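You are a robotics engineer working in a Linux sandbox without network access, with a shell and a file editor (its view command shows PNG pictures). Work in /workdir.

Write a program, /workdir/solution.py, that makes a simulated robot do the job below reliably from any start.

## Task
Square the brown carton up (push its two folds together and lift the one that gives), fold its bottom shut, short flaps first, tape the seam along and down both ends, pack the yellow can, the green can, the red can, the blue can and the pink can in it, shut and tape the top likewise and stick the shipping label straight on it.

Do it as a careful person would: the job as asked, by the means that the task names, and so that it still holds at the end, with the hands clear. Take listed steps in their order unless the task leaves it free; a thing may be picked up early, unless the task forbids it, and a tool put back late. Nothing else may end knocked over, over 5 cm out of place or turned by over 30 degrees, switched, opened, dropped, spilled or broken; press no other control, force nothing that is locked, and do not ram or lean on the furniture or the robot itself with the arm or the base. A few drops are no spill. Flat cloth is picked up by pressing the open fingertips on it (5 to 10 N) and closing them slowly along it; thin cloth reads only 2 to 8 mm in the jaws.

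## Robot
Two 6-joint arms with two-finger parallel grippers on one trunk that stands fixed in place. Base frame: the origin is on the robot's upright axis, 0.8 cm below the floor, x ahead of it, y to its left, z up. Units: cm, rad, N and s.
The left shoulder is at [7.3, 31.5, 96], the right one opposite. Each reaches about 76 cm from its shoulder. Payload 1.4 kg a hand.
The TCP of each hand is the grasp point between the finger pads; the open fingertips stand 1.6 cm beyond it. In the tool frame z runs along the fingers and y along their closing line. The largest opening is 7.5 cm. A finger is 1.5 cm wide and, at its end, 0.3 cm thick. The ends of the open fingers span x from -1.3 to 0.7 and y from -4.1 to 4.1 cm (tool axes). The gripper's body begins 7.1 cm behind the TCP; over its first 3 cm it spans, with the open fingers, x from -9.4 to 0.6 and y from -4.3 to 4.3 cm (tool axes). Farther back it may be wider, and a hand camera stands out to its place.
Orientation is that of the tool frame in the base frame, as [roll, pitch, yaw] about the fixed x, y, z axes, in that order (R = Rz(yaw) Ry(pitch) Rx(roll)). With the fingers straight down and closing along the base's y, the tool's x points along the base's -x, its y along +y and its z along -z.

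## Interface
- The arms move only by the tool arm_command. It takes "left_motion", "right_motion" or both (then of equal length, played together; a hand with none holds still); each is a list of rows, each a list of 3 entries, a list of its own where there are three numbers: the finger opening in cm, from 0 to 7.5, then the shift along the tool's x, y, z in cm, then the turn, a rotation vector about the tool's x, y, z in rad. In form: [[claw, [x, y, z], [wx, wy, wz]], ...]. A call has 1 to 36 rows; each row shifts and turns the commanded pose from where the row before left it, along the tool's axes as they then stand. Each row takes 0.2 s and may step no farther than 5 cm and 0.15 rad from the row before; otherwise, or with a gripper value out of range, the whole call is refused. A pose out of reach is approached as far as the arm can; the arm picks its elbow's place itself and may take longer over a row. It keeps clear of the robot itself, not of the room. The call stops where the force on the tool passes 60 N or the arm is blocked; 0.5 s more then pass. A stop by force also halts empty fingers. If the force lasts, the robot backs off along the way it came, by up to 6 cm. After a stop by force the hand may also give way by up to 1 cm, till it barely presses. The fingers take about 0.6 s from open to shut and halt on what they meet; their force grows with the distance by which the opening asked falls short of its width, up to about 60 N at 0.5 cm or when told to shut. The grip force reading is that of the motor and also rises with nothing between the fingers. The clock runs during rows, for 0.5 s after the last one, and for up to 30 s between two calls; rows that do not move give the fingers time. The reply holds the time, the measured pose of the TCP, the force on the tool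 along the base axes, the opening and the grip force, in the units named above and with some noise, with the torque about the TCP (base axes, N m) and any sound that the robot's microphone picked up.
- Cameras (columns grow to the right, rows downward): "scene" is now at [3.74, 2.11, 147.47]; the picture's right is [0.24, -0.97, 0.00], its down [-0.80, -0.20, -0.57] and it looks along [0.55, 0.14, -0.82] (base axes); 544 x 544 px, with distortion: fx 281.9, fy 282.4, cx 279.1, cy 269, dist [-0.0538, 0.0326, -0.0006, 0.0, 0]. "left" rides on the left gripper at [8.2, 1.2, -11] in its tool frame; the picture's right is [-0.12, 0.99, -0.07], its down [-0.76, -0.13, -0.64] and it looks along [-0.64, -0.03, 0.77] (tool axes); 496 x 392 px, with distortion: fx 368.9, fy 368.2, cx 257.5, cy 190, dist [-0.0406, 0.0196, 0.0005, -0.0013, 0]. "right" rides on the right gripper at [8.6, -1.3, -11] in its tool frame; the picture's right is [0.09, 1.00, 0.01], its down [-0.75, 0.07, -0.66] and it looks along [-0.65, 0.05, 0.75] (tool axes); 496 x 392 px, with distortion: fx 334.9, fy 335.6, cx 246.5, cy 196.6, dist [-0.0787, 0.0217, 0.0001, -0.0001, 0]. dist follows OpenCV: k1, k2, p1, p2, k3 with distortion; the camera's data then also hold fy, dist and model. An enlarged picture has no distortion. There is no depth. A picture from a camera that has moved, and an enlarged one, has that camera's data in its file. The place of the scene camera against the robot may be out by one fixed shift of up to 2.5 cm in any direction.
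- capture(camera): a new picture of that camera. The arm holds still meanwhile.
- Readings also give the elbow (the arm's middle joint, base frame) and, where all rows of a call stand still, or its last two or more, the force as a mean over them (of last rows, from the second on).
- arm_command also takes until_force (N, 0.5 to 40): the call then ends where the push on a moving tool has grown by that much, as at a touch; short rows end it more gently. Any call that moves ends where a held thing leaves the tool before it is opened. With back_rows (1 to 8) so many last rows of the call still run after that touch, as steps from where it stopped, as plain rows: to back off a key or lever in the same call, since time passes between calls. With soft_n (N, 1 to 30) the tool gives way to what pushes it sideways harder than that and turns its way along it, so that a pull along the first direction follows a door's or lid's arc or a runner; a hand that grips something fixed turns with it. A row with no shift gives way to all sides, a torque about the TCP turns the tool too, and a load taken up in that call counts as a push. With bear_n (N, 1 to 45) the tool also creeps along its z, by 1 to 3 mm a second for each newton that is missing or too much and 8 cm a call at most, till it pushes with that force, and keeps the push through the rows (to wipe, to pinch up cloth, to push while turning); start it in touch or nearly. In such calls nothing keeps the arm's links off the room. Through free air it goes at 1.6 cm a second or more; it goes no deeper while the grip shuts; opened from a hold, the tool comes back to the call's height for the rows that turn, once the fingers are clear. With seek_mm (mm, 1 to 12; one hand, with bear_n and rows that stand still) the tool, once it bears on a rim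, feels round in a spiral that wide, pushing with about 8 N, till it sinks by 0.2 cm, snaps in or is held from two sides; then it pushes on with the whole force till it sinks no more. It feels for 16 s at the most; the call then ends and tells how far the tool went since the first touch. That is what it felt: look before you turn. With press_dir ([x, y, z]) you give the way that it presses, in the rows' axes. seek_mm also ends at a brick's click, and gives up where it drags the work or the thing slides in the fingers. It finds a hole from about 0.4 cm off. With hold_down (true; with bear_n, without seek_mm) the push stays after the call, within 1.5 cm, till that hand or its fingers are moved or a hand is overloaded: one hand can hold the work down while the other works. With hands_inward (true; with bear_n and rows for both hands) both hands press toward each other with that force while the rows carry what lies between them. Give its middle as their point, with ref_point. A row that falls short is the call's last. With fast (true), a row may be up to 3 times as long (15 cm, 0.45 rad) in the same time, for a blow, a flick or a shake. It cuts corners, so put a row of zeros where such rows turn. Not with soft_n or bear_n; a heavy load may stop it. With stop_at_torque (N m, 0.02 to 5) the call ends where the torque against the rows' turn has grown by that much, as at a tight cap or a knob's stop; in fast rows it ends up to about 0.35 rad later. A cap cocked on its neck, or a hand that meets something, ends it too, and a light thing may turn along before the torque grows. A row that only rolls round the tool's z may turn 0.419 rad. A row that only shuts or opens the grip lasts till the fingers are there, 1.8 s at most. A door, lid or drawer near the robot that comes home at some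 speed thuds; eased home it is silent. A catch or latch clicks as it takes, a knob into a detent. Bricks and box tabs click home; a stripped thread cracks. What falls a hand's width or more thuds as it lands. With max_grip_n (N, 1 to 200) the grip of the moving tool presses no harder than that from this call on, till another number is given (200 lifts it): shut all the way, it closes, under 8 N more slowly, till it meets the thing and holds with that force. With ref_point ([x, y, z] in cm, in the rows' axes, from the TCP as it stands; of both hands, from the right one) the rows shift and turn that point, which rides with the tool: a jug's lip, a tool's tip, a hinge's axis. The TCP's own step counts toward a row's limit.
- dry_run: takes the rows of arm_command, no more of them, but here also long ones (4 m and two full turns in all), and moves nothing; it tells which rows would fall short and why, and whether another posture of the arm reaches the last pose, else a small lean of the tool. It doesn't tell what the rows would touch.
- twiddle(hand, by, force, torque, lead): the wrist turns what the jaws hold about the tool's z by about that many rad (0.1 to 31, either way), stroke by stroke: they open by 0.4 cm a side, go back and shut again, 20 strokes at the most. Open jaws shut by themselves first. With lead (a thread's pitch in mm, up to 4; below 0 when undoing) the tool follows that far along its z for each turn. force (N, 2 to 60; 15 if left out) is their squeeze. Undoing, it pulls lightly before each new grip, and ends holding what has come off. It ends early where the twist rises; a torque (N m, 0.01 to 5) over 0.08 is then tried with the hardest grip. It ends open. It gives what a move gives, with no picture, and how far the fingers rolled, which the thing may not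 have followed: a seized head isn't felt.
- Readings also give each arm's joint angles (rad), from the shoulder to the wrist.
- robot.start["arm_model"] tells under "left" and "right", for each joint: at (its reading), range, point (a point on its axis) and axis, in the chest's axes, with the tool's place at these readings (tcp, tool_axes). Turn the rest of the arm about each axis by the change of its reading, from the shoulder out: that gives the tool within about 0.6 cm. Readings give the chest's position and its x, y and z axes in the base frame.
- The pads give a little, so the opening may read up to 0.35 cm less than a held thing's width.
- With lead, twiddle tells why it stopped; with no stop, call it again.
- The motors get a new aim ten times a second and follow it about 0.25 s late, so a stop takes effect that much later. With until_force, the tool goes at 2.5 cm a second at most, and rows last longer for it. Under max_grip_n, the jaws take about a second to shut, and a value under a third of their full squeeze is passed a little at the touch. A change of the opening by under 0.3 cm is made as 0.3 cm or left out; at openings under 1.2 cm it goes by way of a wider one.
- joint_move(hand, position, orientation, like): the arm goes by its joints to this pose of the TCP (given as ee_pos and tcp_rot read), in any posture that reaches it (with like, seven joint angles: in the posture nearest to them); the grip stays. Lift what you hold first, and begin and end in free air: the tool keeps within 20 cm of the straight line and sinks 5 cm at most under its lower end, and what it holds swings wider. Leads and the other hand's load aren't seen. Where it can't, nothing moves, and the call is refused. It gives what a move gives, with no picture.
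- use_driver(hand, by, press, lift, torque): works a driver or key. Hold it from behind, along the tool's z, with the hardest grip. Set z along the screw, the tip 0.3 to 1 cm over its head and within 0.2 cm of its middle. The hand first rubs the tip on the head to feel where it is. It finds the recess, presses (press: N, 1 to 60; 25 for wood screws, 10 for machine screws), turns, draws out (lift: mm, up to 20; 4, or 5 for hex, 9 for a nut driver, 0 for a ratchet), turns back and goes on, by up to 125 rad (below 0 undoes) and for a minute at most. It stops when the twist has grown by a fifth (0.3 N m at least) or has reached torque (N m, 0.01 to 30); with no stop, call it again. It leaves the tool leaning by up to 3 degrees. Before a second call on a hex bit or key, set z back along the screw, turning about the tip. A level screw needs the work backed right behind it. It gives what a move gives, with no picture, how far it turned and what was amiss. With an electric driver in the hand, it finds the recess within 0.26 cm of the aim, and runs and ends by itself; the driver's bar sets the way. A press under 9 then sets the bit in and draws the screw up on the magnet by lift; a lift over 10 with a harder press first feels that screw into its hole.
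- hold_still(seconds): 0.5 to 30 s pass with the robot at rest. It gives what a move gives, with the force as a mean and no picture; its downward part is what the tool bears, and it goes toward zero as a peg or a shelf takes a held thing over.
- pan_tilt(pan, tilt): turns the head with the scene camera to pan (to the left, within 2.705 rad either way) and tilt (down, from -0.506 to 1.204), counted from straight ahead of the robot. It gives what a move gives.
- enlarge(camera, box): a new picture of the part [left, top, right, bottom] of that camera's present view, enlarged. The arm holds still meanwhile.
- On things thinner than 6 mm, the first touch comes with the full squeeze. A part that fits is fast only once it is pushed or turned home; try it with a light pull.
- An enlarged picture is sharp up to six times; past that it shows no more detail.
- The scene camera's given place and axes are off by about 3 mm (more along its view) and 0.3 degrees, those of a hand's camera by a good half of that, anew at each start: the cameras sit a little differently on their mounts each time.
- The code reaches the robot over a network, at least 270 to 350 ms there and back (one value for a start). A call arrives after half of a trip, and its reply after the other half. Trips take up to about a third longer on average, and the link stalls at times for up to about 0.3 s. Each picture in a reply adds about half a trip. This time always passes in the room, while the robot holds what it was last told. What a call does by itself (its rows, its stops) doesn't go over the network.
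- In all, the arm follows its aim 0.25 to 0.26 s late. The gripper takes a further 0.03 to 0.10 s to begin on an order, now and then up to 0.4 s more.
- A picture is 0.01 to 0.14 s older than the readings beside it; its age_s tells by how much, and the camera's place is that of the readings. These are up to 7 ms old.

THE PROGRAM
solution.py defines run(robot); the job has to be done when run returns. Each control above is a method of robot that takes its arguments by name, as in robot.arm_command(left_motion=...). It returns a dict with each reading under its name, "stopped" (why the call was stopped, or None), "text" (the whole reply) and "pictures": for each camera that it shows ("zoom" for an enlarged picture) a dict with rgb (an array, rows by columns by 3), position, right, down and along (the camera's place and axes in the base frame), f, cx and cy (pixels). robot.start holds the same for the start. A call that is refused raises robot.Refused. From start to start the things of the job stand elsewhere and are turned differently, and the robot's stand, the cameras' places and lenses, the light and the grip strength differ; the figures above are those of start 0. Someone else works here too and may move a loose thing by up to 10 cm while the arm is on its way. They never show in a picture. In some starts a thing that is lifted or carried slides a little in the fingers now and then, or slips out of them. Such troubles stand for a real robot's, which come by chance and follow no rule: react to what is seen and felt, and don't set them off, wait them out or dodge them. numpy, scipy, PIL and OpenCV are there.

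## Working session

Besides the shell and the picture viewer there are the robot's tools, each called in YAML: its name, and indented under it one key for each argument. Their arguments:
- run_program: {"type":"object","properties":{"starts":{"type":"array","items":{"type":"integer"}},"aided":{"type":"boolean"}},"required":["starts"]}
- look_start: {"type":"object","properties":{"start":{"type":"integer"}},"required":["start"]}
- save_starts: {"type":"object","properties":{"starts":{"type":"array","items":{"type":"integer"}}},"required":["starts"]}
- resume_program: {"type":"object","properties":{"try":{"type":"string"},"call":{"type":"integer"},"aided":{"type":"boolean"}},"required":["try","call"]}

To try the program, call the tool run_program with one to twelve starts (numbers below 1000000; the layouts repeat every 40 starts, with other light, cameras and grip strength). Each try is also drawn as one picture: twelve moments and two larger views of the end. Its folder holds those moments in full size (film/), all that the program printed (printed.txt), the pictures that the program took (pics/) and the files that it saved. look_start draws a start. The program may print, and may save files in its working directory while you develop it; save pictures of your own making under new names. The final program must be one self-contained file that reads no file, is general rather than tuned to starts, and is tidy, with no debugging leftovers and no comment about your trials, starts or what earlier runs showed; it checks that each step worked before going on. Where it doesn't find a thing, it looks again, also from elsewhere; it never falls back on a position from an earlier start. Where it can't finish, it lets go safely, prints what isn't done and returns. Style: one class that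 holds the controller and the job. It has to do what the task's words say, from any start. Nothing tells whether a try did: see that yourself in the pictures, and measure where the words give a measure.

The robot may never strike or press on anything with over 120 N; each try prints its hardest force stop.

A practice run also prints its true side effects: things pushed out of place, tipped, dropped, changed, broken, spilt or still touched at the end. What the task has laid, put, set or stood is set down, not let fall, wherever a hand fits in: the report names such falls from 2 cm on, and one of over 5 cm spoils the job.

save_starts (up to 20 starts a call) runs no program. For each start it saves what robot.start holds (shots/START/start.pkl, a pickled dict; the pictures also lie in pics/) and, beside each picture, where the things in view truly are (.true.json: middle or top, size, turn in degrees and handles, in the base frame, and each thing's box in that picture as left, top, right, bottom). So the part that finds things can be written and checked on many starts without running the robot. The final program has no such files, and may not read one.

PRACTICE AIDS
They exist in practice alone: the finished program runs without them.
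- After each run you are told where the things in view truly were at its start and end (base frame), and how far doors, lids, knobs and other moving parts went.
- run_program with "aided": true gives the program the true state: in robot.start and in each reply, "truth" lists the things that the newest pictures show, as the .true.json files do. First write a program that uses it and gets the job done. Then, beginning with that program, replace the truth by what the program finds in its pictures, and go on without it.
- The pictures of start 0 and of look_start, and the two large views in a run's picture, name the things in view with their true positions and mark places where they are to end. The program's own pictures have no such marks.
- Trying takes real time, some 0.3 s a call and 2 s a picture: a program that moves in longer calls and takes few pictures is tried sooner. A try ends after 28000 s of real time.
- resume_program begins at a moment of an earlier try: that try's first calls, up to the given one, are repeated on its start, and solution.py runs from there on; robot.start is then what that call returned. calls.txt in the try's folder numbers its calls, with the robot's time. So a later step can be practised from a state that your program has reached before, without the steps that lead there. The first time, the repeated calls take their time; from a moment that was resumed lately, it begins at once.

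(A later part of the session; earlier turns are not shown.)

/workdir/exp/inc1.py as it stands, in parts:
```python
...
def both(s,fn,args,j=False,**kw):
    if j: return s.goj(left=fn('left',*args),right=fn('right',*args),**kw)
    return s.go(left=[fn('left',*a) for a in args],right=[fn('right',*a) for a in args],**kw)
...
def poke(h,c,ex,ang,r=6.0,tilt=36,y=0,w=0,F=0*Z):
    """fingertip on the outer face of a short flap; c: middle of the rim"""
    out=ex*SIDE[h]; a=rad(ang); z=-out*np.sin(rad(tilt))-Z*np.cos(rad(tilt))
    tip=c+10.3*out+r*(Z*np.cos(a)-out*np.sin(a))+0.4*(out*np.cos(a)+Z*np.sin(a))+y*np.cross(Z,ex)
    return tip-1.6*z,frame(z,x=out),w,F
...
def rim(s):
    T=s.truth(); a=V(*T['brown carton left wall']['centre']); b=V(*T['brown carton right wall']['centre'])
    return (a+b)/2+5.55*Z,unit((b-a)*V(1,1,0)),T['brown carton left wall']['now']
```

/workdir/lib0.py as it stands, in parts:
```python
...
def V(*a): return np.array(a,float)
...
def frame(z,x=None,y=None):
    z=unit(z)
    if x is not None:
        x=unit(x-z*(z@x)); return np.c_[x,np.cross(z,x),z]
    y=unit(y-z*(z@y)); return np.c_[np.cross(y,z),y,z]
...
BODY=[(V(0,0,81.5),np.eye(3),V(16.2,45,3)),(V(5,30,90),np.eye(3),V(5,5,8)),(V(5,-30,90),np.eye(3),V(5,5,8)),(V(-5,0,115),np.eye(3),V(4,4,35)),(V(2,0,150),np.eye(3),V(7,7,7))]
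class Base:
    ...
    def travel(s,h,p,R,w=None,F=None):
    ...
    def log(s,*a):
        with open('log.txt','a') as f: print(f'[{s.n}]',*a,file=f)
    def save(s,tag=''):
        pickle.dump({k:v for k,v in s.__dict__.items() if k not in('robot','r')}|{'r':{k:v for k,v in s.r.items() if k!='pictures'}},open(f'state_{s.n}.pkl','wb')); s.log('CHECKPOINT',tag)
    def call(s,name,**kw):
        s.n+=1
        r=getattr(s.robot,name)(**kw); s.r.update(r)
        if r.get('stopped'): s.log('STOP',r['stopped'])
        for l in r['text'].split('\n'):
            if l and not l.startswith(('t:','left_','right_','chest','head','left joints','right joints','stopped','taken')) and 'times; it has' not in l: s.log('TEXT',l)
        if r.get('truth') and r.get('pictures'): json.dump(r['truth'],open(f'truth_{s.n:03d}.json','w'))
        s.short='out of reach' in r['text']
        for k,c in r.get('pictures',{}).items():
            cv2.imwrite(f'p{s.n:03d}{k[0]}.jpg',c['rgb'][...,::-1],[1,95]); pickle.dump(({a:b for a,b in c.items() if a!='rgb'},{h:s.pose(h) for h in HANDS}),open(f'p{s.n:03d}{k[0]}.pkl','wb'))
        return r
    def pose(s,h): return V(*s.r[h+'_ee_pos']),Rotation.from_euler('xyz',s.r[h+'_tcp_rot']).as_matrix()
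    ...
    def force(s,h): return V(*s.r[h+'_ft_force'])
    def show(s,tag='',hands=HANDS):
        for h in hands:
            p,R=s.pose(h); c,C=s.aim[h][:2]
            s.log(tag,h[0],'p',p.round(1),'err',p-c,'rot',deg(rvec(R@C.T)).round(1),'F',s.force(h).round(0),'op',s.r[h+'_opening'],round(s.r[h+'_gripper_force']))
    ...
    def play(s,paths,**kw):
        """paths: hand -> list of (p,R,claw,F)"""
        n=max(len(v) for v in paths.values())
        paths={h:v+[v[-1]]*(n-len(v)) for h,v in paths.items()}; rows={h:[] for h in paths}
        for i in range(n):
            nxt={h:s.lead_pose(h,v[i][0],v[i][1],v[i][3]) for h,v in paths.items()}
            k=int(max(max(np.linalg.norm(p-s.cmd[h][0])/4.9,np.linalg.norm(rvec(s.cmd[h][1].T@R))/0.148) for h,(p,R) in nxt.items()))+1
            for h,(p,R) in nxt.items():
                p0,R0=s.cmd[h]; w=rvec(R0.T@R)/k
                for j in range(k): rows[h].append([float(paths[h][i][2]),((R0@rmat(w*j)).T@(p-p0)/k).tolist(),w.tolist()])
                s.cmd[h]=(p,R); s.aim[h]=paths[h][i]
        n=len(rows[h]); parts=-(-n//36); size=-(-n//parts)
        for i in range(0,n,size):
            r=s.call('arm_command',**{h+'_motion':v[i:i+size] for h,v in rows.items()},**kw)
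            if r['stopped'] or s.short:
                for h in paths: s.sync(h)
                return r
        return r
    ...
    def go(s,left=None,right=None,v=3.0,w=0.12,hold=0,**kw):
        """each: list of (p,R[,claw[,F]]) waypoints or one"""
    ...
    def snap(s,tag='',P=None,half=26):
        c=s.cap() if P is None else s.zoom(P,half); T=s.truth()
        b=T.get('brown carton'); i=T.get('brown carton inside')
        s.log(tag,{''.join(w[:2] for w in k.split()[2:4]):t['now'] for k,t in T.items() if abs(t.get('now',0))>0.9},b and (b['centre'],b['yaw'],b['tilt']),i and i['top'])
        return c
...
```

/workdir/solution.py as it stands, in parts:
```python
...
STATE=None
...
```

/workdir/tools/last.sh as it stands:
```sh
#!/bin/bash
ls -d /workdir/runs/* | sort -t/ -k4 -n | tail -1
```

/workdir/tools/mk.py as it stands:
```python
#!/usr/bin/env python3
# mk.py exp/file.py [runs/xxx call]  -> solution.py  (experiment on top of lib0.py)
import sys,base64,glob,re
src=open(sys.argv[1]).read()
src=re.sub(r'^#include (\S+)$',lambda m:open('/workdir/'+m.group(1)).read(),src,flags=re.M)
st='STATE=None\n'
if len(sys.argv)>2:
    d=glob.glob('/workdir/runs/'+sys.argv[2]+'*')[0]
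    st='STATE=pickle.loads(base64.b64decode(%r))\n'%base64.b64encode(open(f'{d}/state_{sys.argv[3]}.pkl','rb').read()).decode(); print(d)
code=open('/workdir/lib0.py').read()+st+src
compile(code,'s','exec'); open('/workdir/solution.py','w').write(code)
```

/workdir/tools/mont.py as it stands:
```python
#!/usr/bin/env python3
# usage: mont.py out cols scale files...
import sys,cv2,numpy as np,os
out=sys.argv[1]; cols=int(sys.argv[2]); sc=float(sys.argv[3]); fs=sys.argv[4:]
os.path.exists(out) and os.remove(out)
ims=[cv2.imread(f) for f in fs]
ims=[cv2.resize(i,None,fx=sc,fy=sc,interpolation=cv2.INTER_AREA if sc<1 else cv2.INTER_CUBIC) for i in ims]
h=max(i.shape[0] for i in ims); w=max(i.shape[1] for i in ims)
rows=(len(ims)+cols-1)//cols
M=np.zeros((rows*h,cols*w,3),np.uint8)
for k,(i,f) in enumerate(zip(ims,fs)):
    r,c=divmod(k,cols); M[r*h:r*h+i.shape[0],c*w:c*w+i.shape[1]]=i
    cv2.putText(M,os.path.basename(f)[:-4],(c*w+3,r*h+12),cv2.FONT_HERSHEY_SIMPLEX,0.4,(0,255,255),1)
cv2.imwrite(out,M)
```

```bash
cd /workdir; d=$(tools/last.sh); cat $d/log.txt
```

```text
[2] TEXT right hand out of reach, approached as far as the arm can: row 8 (row 8: the arm would meet the robot's body; short by 0.4 cm and 0.0 rad)
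[3] TEXT right hand out of reach, approached as far as the arm can: row 1 (row 1: the arm would meet the robot's body; short by 0.8 cm and 0.017 rad)
[4] TEXT right hand out of reach, approached as far as the arm can: row 2 (row 2: the arm would meet the robot's body; short by 0.3 cm and 0.0 rad)
[5] STOP stopped in row 6 (right hand): the force on the tool passed its limit at 69 N (the readings are from after the stop); the commanded pose is now the measured one
[5] TEXT right hand out of reach, approached as far as the arm can: row 5 (row 5: the arm would meet the robot's body; short by 0.5 cm and 0.0 rad)
[5] TEXT stops so far: 1, the hardest at 69 N
[6] TEXT stops so far: 1, the hardest at 69 N
[8] TEXT stops so far: 1, the hardest at 69 N
[9] TEXT stops so far: 1, the hardest at 69 N
[10] TEXT stops so far: 1, the hardest at 69 N
[11] TEXT stops so far: 1, the hardest at 69 N
[12] table down [((0.0), 0, 19), ((0.1), -4, 30), ((0.1), -2, 4), ((0.8), -5, 21), None, ((0.0), 5, 17), ((-0.2), 6, 16), ((-0.3), 9, 14), ((-0.4), 9, 13), None]
[13] TEXT stops so far: 1, the hardest at 69 N
[14] TEXT stops so far: 1, the hardest at 69 N
[15] TEXT stops so far: 1, the hardest at 69 N
[16] TEXT stops so far: 1, the hardest at 69 N
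[17] TEXT stops so far: 1, the hardest at 69 N
[18] TEXT stops so far: 1, the hardest at 69 N
[19] TEXT stops so far: 1, the hardest at 69 N
[21] TEXT stops so far: 1, the hardest at 69 N
[22] TEXT stops so far: 1, the hardest at 69 N
[23] TEXT stops so far: 1, the hardest at 69 N
[24] TEXT stops so far: 1, the hardest at 69 N
[25] down [((0.3), -5, 19), ((0.6), -6, 18), ((0.8), -6, 19), ((1.7), -6, 20), None, ((0.6), 4, 14), ((-0.1), 5, 14), ((-1.1), 5, 13), ((-1.9), 5, 14), None]
[26] TEXT stops so far: 1, the hardest at 69 N
[27] TEXT stops so far: 1, the hardest at 69 N
[28] TEXT stops so far: 1, the hardest at 69 N
[29] TEXT stops so far: 1, the hardest at 69 N
[30] TEXT stops so far: 1, the hardest at 69 N
[31] TEXT stops so far: 1, the hardest at 69 N
[32] TEXT stops so far: 1, the hardest at 69 N
[34] TEXT stops so far: 1, the hardest at 69 N
[35] TEXT stops so far: 1, the hardest at 69 N
[36] TEXT stops so far: 1, the hardest at 69 N
[37] TEXT stops so far: 1, the hardest at 69 N
[38] down open [((0.6), -8, 20), ((2.0), -5, 19), ((2.9), -5, 18), ((3.9), -6, 19), None, ((1.0), 6, 14), ((-0.0), 6, 15), ((-1.1), 5, 16), ((-2.0), 4, 15), None]
[39] TEXT stops so far: 1, the hardest at 69 N
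[40] TEXT stops so far: 1, the hardest at 69 N
[41] TEXT stops so far: 1, the hardest at 69 N
[42] TEXT stops so far: 1, the hardest at 69 N
[43] TEXT stops so far: 1, the hardest at 69 N
[44] TEXT stops so far: 1, the hardest at 69 N
[45] TEXT stops so far: 1, the hardest at 69 N
[47] TEXT stops so far: 1, the hardest at 69 N
[48] TEXT stops so far: 1, the hardest at 69 N
[49] TEXT stops so far: 1, the hardest at 69 N
[50] TEXT stops so far: 1, the hardest at 69 N
[51] flat side low [((2.4), -2, 21), ((3.0), -4, 20), ((3.3), -4, 18), ((3.4), -5, 20), None, ((1.5), 6, 12), ((0.2), 4, 13), ((-0.8), 5, 11), ((-1.8), 4, 12), None]
[52] TEXT right hand out of reach, approached as far as the arm can: row 1 (row 1: the arm would meet the robot's body; short by 1.2 cm and 0.035 rad)
[52] TEXT stops so far: 1, the hardest at 69 N
[53] TEXT stops so far: 1, the hardest at 69 N
[54] TEXT stops so far: 1, the hardest at 69 N
[55] TEXT stops so far: 1, the hardest at 69 N
[56] TEXT stops so far: 1, the hardest at 69 N
[57] TEXT stops so far: 1, the hardest at 69 N
[58] TEXT stops so far: 1, the hardest at 69 N
[60] TEXT stops so far: 1, the hardest at 69 N
[61] TEXT stops so far: 1, the hardest at 69 N
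[62] TEXT stops so far: 1, the hardest at 69 N
[63] TEXT stops so far: 1, the hardest at 69 N
[64] wedge side low [((-3.6), -5, 32), ((-3.0), -7, 33), ((-2.3), -7, 33), ((-1.5), -7, 34), [44.3, -1.7, 74.3], ((-3.7), 5, 26), ((-4.4), 8, 26), ((-5.4), 6, 24), ((-6.1), 6, 24), [43.5, -5.5, 74.3]]
[65] TEXT stops so far: 1, the hardest at 69 N
[66] TEXT stops so far: 1, the hardest at 69 N
[67] TEXT stops so far: 1, the hardest at 69 N
[68] TEXT stops so far: 1, the hardest at 69 N
[69] TEXT stops so far: 1, the hardest at 69 N
[70] TEXT stops so far: 1, the hardest at 69 N
[71] TEXT stops so far: 1, the hardest at 69 N
[73] TEXT stops so far: 1, the hardest at 69 N
[74] TEXT stops so far: 1, the hardest at 69 N
[75] TEXT stops so far: 1, the hardest at 69 N
[76] TEXT stops so far: 1, the hardest at 69 N
[77] side tilt [((-2.3), -4, 32), ((-1.4), -7, 32), ((-0.7), -6, 36), ((0.2), -7, 37), [37.8, -4.5, 74.3], ((-3.3), 5, 24), ((-4.3), 4, 23), ((-5.4), 6, 24), ((-6.2), 10, 22), [36.2, -10.0, 74.3]]
[78] TEXT stops so far: 1, the hardest at 69 N
```

```bash
cd /workdir
python3 - <<'E'
s=open('lib0.py').read()
s=s.replace("'stopped','taken')","'stopped','taken','stops so far')")
s=s.replace("""            if r['stopped'] or s.short:""","""            if s.short: raise RuntimeError('short')
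            if r['stopped']:""")
open('lib0.py','w').write(s)
E
cat > exp/e17.py <<'E'
def run(robot):
    s=Base(robot,STATE); C,ex,ey=s.C,s.ex,s.ey; h='right'
    s.go(left=(None,None,0,-10*Z),right=(None,None,0,0*Z)); s.go(right=(s.aim[h][0]+8*Z+2*ex,None))
    s.world={'table':(V(60,0,C[2]-5),np.eye(3),V(40,70,6.2))}
    def test(P,z,x,w,tag):
        R=frame(z,x=x); p=P-1.6*R[:,2]; s.travel(h,p+4*Z,R,w); s.go(right=[(p,R),(p,R,w,-12*Z)],v=1); out=[]
        for k in (1,2,3,4,5):
            s.go(right=(p-k*ex,R,w,-12*Z),v=0.5); out.append('%.1f:%d/%d'%(s.pose(h)[0][1]-p[1],-s.force(h)[1],s.force(h)[2]))
        s.log(tag,*out); s.go(right=[(s.pose(h)[0],R),(s.pose(h)[0]+4*Z,R)])
    for tag,z,x,w in (('down',-Z,-X,0),('down open',-Z,-X,5),('flat side low 25',0.47*X-Z,-X,5),('flat side low 45',X-Z,-X,5),('wedge side low',-0.3*X-Z,-X,5),('side tilt',Y-Z,-X,0)):
        test(C+17*ex+1.1*Z,z,x,w,tag)
E
python3 tools/mk.py exp/e17.py 010 3
```

```text
/workdir/runs/010_start18
```

resume_program:
  try: "010_start18"
  call: 3
  aided: true

```text
start 18: the program ran to its end; ended at 89 s after 50 calls; force stops 0; side effects: order box is still touched; picture: runs/032_start18/film.png
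truly, at the start (base frame, cm): brown carton middle [42.5, 0.7, 73.6], turned -96.0 degrees; yellow can middle [58.5, 15.8, 77.7], turned 12.0 degrees; brown carton inside top [37.6, 1.2, 81.3], turned -96.0 degrees; green can middle [29.7, 30.5, 77.7], turned 168.0 degrees; red can middle [50.8, 28.5, 77.7], turned -164.0 degrees; blue can middle [43.2, 36.8, 77.7], turned 90.0 degrees; pink can middle [58.2, 24.2, 77.7], turned -165.0 degrees; shipping label middle [49.8, -45.8, 80.9], turned -96.0 degrees; red tape gun middle [33.6, -42.0, 76.3], turned -100.0 degrees; label feeder middle [52.3, -46.0, 77.2], turned -96.0 degrees; brown carton right bottom flap middle [31.7, -16.3, 73.9], turned to -0.0 degrees (shut 90.0, open 0.0); brown carton right wall middle [40.7, -17.2, 73.9], turned to 2.0 degrees (shut 90.0, open 0.0); brown carton back bottom flap middle [31.6, -13.2, 74.5], turned to 0.0 degrees (shut 90.0, open 0.0); brown carton back wall middle [41.0, -14.2, 74.5], turned to 178.0 degrees (shut 90.0, open 0.0); brown carton right top flap middle [49.6, -18.1, 73.9], turned to -0.0 degrees (shut 90.0, open 0.0); brown carton back top flap middle [50.3, -15.2, 74.5], turned to 0.0 degrees (shut 90.0, open 0.0)
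truly, at the end (base frame, cm): brown carton middle [42.6, 1.4, 74.0], turned -96.0 degrees; yellow can middle [58.5, 15.8, 77.7], turned 12.0 degrees; brown carton inside top [37.6, 1.6, 81.6], turned -96.0 degrees; green can middle [29.7, 30.5, 77.7], turned 168.0 degrees; red can middle [50.8, 28.5, 77.7], turned -164.0 degrees; blue can middle [43.2, 36.8, 77.7], turned 90.0 degrees; pink can middle [58.2, 24.2, 77.7], turned -165.0 degrees; shipping label middle [49.8, -45.8, 80.9], turned -96.0 degrees; brown carton back wall middle [41.0, -13.5, 74.4], turned to 178.0 degrees (shut 90.0, open 0.0); brown carton left wall middle [42.9, 4.4, 74.7], turned to 2.0 degrees (shut 90.0, open 0.0); brown carton back bottom flap middle [31.7, -12.6, 74.4], turned to 0.0 degrees (shut 90.0, open 0.0); brown carton right top flap middle [49.6, -17.4, 73.6], turned to 0.0 degrees (shut 90.0, open 0.0); brown carton back top flap middle [50.3, -14.5, 74.4], turned to 0.0 degrees (shut 90.0, open 0.0); brown carton left top flap middle [51.8, 3.4, 74.7], turned to -0.0 degrees (shut 90.0, open 0.0); brown carton left bottom flap middle [33.9, 5.3, 74.7], turned to -0.0 degrees (shut 90.0, open 0.0); brown carton front top flap middle [51.9, 0.4, 74.0], turned to 0.0 degrees (shut 90.0, open 0.0)
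truly, parts that move: brown carton right bottom flap turns from 90 (shut) to 0 (open) degrees: -0 at the start, -0 to -0 on the way, 0 at the end; brown carton right wall turns from 90 (shut) to 0 (open) degrees: 2 at the start, 2 to 2 on the way, 2 at the end; brown carton back bottom flap turns from 90 (shut) to 0 (open) degrees: 0 at the start, 0 to 0 on the way, 0 at the end; brown carton back wall turns from 90 (shut) to 0 (open) degrees: 178 at the start, 178 to 178 on the way, 178 at the end; brown carton right top flap turns from 90 (shut) to 0 (open) degrees: -0 at the start, -0 to -0 on the way, 0 at the end; brown carton back top flap turns from 90 (shut) to 0 (open) degrees: 0 at the start, 0 to 0 on the way, 0 at the end; brown carton left wall turns from 90 (shut) to 0 (open) degrees: 2 at the start, 2 to 2 on the way, 2 at the end; brown carton left top flap turns from 90 (shut) to 0 (open) degrees: 0 at the start, 0 to 0 on the way, -0 at the end
```

```bash
cd /workdir; d=$(tools/last.sh); cat $d/log.txt
```

```text
[12] down 0.4:4/13 0.6:3/12 1.2:4/13 1.4:6/14 1.5:8/14
[20] down open -0.0:6/13 0.1:6/14 0.3:7/16 0.4:8/17 0.5:8/14
[28] flat side low 25 0.2:6/17 0.3:6/20 0.5:8/22 0.6:8/22 0.8:10/23
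[36] flat side low 45 1.5:1/13 2.4:2/14 3.5:4/13 4.5:3/13 5.5:2/13
[44] wedge side low 0.1:4/13 0.3:6/14 0.5:8/14 0.6:9/13 0.8:12/14
[52] side tilt 0.1:5/15 0.2:10/18 0.4:13/19 0.5:17/22 0.7:19/24
```

```bash
cd /workdir
cat > exp/e16.py <<'E'
#include exp/inc1.py
def run(robot):
    s=Base(robot,STATE); z0=s.z0; c,ex,a=rim(s); M=c
    s.world['carton']=(c-5.55*Z,np.c_[ex,np.cross(Z,ex),Z],V(11,8,13.2))
    A=lambda a:(c,ex,a,5.8,np.clip(72-a*0.8,34,72),0,4)
    for h in ('right','left'): s.travel(h,*poke(h,*A(-25)))
    for top in (45,90,115,140):
        both(s,poke,[A(a) for a in np.linspace(-10,top,10)],v=1.5); s.show(); s.snap('held%d'%top,M)
        both(s,poke,[A(a) for a in np.linspace(top,-10,6)],v=3); s.snap('free',M); s.save()
E
python3 tools/mk.py exp/e16.py 028 68
```

```text
/workdir/runs/028_start18
```

resume_program:
  try: "028_start18"
  call: 68
  aided: true

```text
start 18: the program ran to its end; ended at 155 s after 18 calls; force stops 0; side effects: order box left bottom is still touched; order box back bottom is still touched; picture: runs/033_start18/film.png
truly, at the start (base frame, cm): brown carton middle [42.5, 0.7, 73.6], turned -96.0 degrees; yellow can middle [58.5, 15.8, 77.7], turned 12.0 degrees; brown carton inside top [37.6, 1.2, 81.3], turned -96.0 degrees; green can middle [29.7, 30.5, 77.7], turned 168.0 degrees; red can middle [50.8, 28.5, 77.7], turned -164.0 degrees; blue can middle [43.2, 36.8, 77.7], turned 90.0 degrees; pink can middle [58.2, 24.2, 77.7], turned -165.0 degrees; shipping label middle [49.8, -45.8, 80.9], turned -96.0 degrees; red tape gun middle [33.6, -42.0, 76.3], turned -100.0 degrees; label feeder middle [52.3, -46.0, 77.2], turned -96.0 degrees; brown carton right bottom flap middle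 [31.7, -16.3, 73.9], turned to -0.0 degrees (shut 90.0, open 0.0); brown carton right wall middle [40.7, -17.2, 73.9], turned to 2.0 degrees (shut 90.0, open 0.0); brown carton back bottom flap middle [31.6, -13.2, 74.5], turned to 0.0 degrees (shut 90.0, open 0.0); brown carton back wall middle [41.0, -14.2, 74.5], turned to 178.0 degrees (shut 90.0, open 0.0); brown carton right top flap middle [49.6, -18.1, 73.9], turned to -0.0 degrees (shut 90.0, open 0.0); brown carton back top flap middle [50.3, -15.2, 74.5], turned to 0.0 degrees (shut 90.0, open 0.0)
truly, at the end (base frame, cm): brown carton middle [39.9, -0.1, 87.7], turned -30.0 degrees; yellow can middle [60.0, 16.8, 77.7], turned 11.0 degrees; brown carton inside top [44.1, 6.0, 92.9], turned -30.0 degrees; green can middle [29.7, 30.5, 77.7], turned 168.0 degrees; red can middle [50.8, 28.5, 77.7], turned -164.0 degrees; blue can middle [43.2, 36.8, 77.7], turned 90.0 degrees; pink can middle [58.2, 24.2, 77.7], turned -165.0 degrees; shipping label middle [49.8, -45.8, 80.9], turned -96.0 degrees; brown carton left bottom flap middle [36.9, 9.9, 97.9], turned to -8.7 degrees (shut 90.0, open 0.0); brown carton left wall middle [36.6, 10.3, 88.9], turned to 70.2 degrees (shut 90.0, open 0.0); brown carton back bottom flap middle [52.4, 9.1, 97.0], turned to -2.0 degrees (shut 90.0, open 0.0); brown carton front bottom flap middle [40.6, -0.9, 97.0], turned to 1.4 degrees (shut 90.0, open 0.0); brown carton back wall middle [51.5, 9.8, 87.7], turned to 109.8 degrees (shut 90.0, open 0.0); brown carton left top flap middle [35.9, 11.1, 80.0], turned to 0.1 degrees (shut 90.0, open 0.0); brown carton right bottom flap middle [55.5, -1.3, 95.4], turned to 1.2 degrees (shut 90.0, open 0.0); brown carton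 back top flap middle [50.8, 10.7, 78.4], turned to 1.0 degrees (shut 90.0, open 0.0)
truly, parts that move: brown carton right bottom flap turns from 90 (shut) to 0 (open) degrees: -0 at the start, -0.2 to 2.5 on the way, 1.2 at the end; brown carton right wall turns from 90 (shut) to 0 (open) degrees: 2 at the start, 2 to 90.3 on the way, 64.4 at the end; brown carton back bottom flap turns from 90 (shut) to 0 (open) degrees: 0 at the start, -2.7 to 1.5 on the way, -2 at the end; brown carton back wall turns from 90 (shut) to 0 (open) degrees: 178 at the start, 89.7 to 178 on the way, 109.8 at the end; brown carton right top flap turns from 90 (shut) to 0 (open) degrees: -0 at the start, -0 to -0 on the way, 0 at the end; brown carton back top flap turns from 90 (shut) to 0 (open) degrees: 0 at the start, 0 to 1 on the way, 1 at the end; brown carton left bottom flap turns from 90 (shut) to 0 (open) degrees: 1 at the start, -13.1 to 4.5 on the way, -8.7 at the end; brown carton front bottom flap turns from 90 (shut) to 0 (open) degrees: 0.2 at the start, -2.2 to 10.6 on the way, 1.4 at the end
```

```bash
cd /workdir; d=$(tools/last.sh); cat $d/log.txt | grep -v "carton"; python3 tools/mont.py /tmp/m.png 4 0.5 $d/p*.jpg
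```

```text
[71]  l p [39.3  7.4 98.2] err [-0.2   0.28  0.38] rot [ 0.3 -0.2  0. ] F [-7.  3. -1.] op 3.94 0
[71]  r p [38.2 -7.8 97.8] err [ 0.02 -0.19 -0.08] rot [-0.3  0.3 -1.1] F [-8. -5. -3.] op 3.98 0
[72] held45 {'lebo': 4.5, 'frbo': -2.2, 'ribo': 2.5, 'lewa': 37.3, 'babo': -2.7, 'riwa': 37.3, 'bawa': 142.7} ([33.7, 0.4, 86.6], -48.0, 90) [39.4, 5.6, 91.5]
[74] free {'lebo': 1.2, 'ribo': 1.4, 'lewa': 66.4, 'babo': -1.5, 'riwa': 66.4, 'bawa': 113.6} ([34.2, -2.5, 86.6], -49.0, 90) [40.0, 2.5, 91.5]
[74] CHECKPOINT 
[75]  l p [41.5  4.1 97.7] err [ 2.13 -1.05  3.8 ] rot [-5.1 -6.7 -0.6] F [ 1.  4. 16.] op 3.96 0
[75]  r p [39.2 -5.7 95.1] err [ 0.86 -0.09  1.2 ] rot [ 0.8 -2.6 -0.6] F [ 1. -3.  6.] op 3.96 0
[76] held90 {'frbo': 3.5, 'lebo': -1.4, 'lewa': 29.8, 'babo': -1.7, 'ribo': 1.3, 'bawa': 150.2, 'riwa': 29.8} ([38.6, -3.2, 86.6], -23.0, 90) [41.6, 3.9, 91.5]
[78] free {'frbo': 1.5, 'lebo': -1.5, 'lewa': 64.4, 'babo': -1.5, 'ribo': 1.3, 'bawa': 115.6, 'riwa': 64.4} ([38.9, -6.8, 86.6], -28.0, 90) [42.5, 0.0, 91.5]
[78] CHECKPOINT 
[79]  l p [42.3  3.8 96.3] err [ 2.91 -1.68  4.95] rot [-6.8 -9.1 -0.4] F [ 2.  1. 15.] op 3.98 1
[79]  r p [39.3 -5.4 92.6] err [0.95 0.58 1.19] rot [ 1.3 -2.9 -0. ] F [ 3. -0.  8.] op 3.94 0
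[80] held115 {'frbo': 10.0, 'lebo': -7.6, 'lewa': 28.1, 'babo': -1.4, 'bawa': 151.9, 'ribo': 1.3} ([40.7, -3.9, 86.6], -12.0, 90) [42.3, 3.6, 91.5]
[82] free {'lebo': -1.5, 'frbo': 1.4, 'babo': -1.4, 'lewa': 67.7, 'bawa': 112.3, 'ribo': 1.3} ([41.3, -4.5, 86.6], -22.0, 90) [44.2, 2.6, 91.5]
[82] CHECKPOINT 
[83]  l p [42.2  4.8 93.6] err [ 2.75 -2.05  4.35] rot [-6.5 -9.  -2.2] F [-1.  1. 13.] op 4.0 2
[83]  r p [39.3 -6.5 91. ] err [1.06 0.9  1.73] rot [ 3.4 -2.5  0.4] F [ 2. -0.  8.] op 3.96 0
[84] held140 {'lebo': -13.1, 'frbo': 9.3, 'lewa': 37.9, 'bawa': 142.1, 'ribo': 1.2} ([42.7, -4.6, 86.6], -7.0, 90) [43.6, 3.0, 91.5]
[86] free {'lebo': -8.7, 'lewa': 70.2, 'babo': -2.0, 'frbo': 1.4, 'bawa': 109.8, 'ribo': 1.2, 'bato': 1.0} ([39.9, -0.1, 87.7], -30.0, 88) [44.1, 6.0, 92.9]
[86] CHECKPOINT 
```

View /tmp/m.png

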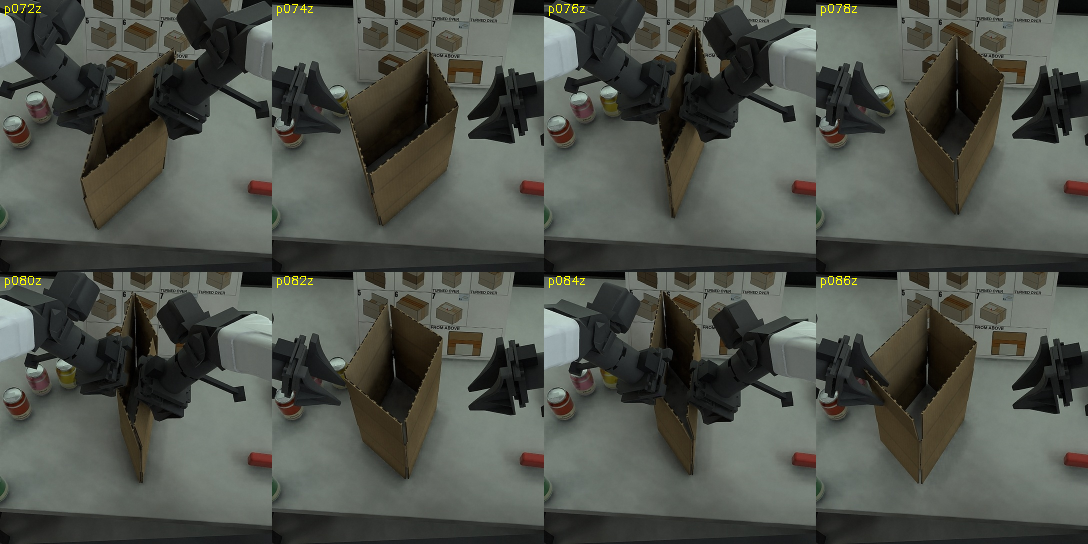

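```bash
cd /workdir && ls && wc -l lib0.py exp/*.py tools/*
```

```text
exp
lib0.py
pics
runs
shots
solution.py
start0
tools
  225 lib0.py
   19 exp/e01.py
   15 exp/e02.py
    9 exp/e03.py
   16 exp/e04.py
   16 exp/e05.py
   13 exp/e06.py
   11 exp/e07.py
   26 exp/e08.py
   20 exp/e09.py
   20 exp/e10.py
    9 exp/e11.py
   14 exp/e12.py
   19 exp/e13.py
   15 exp/e14.py
   15 exp/e15.py
    9 exp/e16.py
   11 exp/e17.py
   35 exp/inc1.py
    2 tools/last.sh
   20 tools/layouts.py
   11 tools/mk.py
   14 tools/mont.py
   15 tools/off.py
  579 total
```

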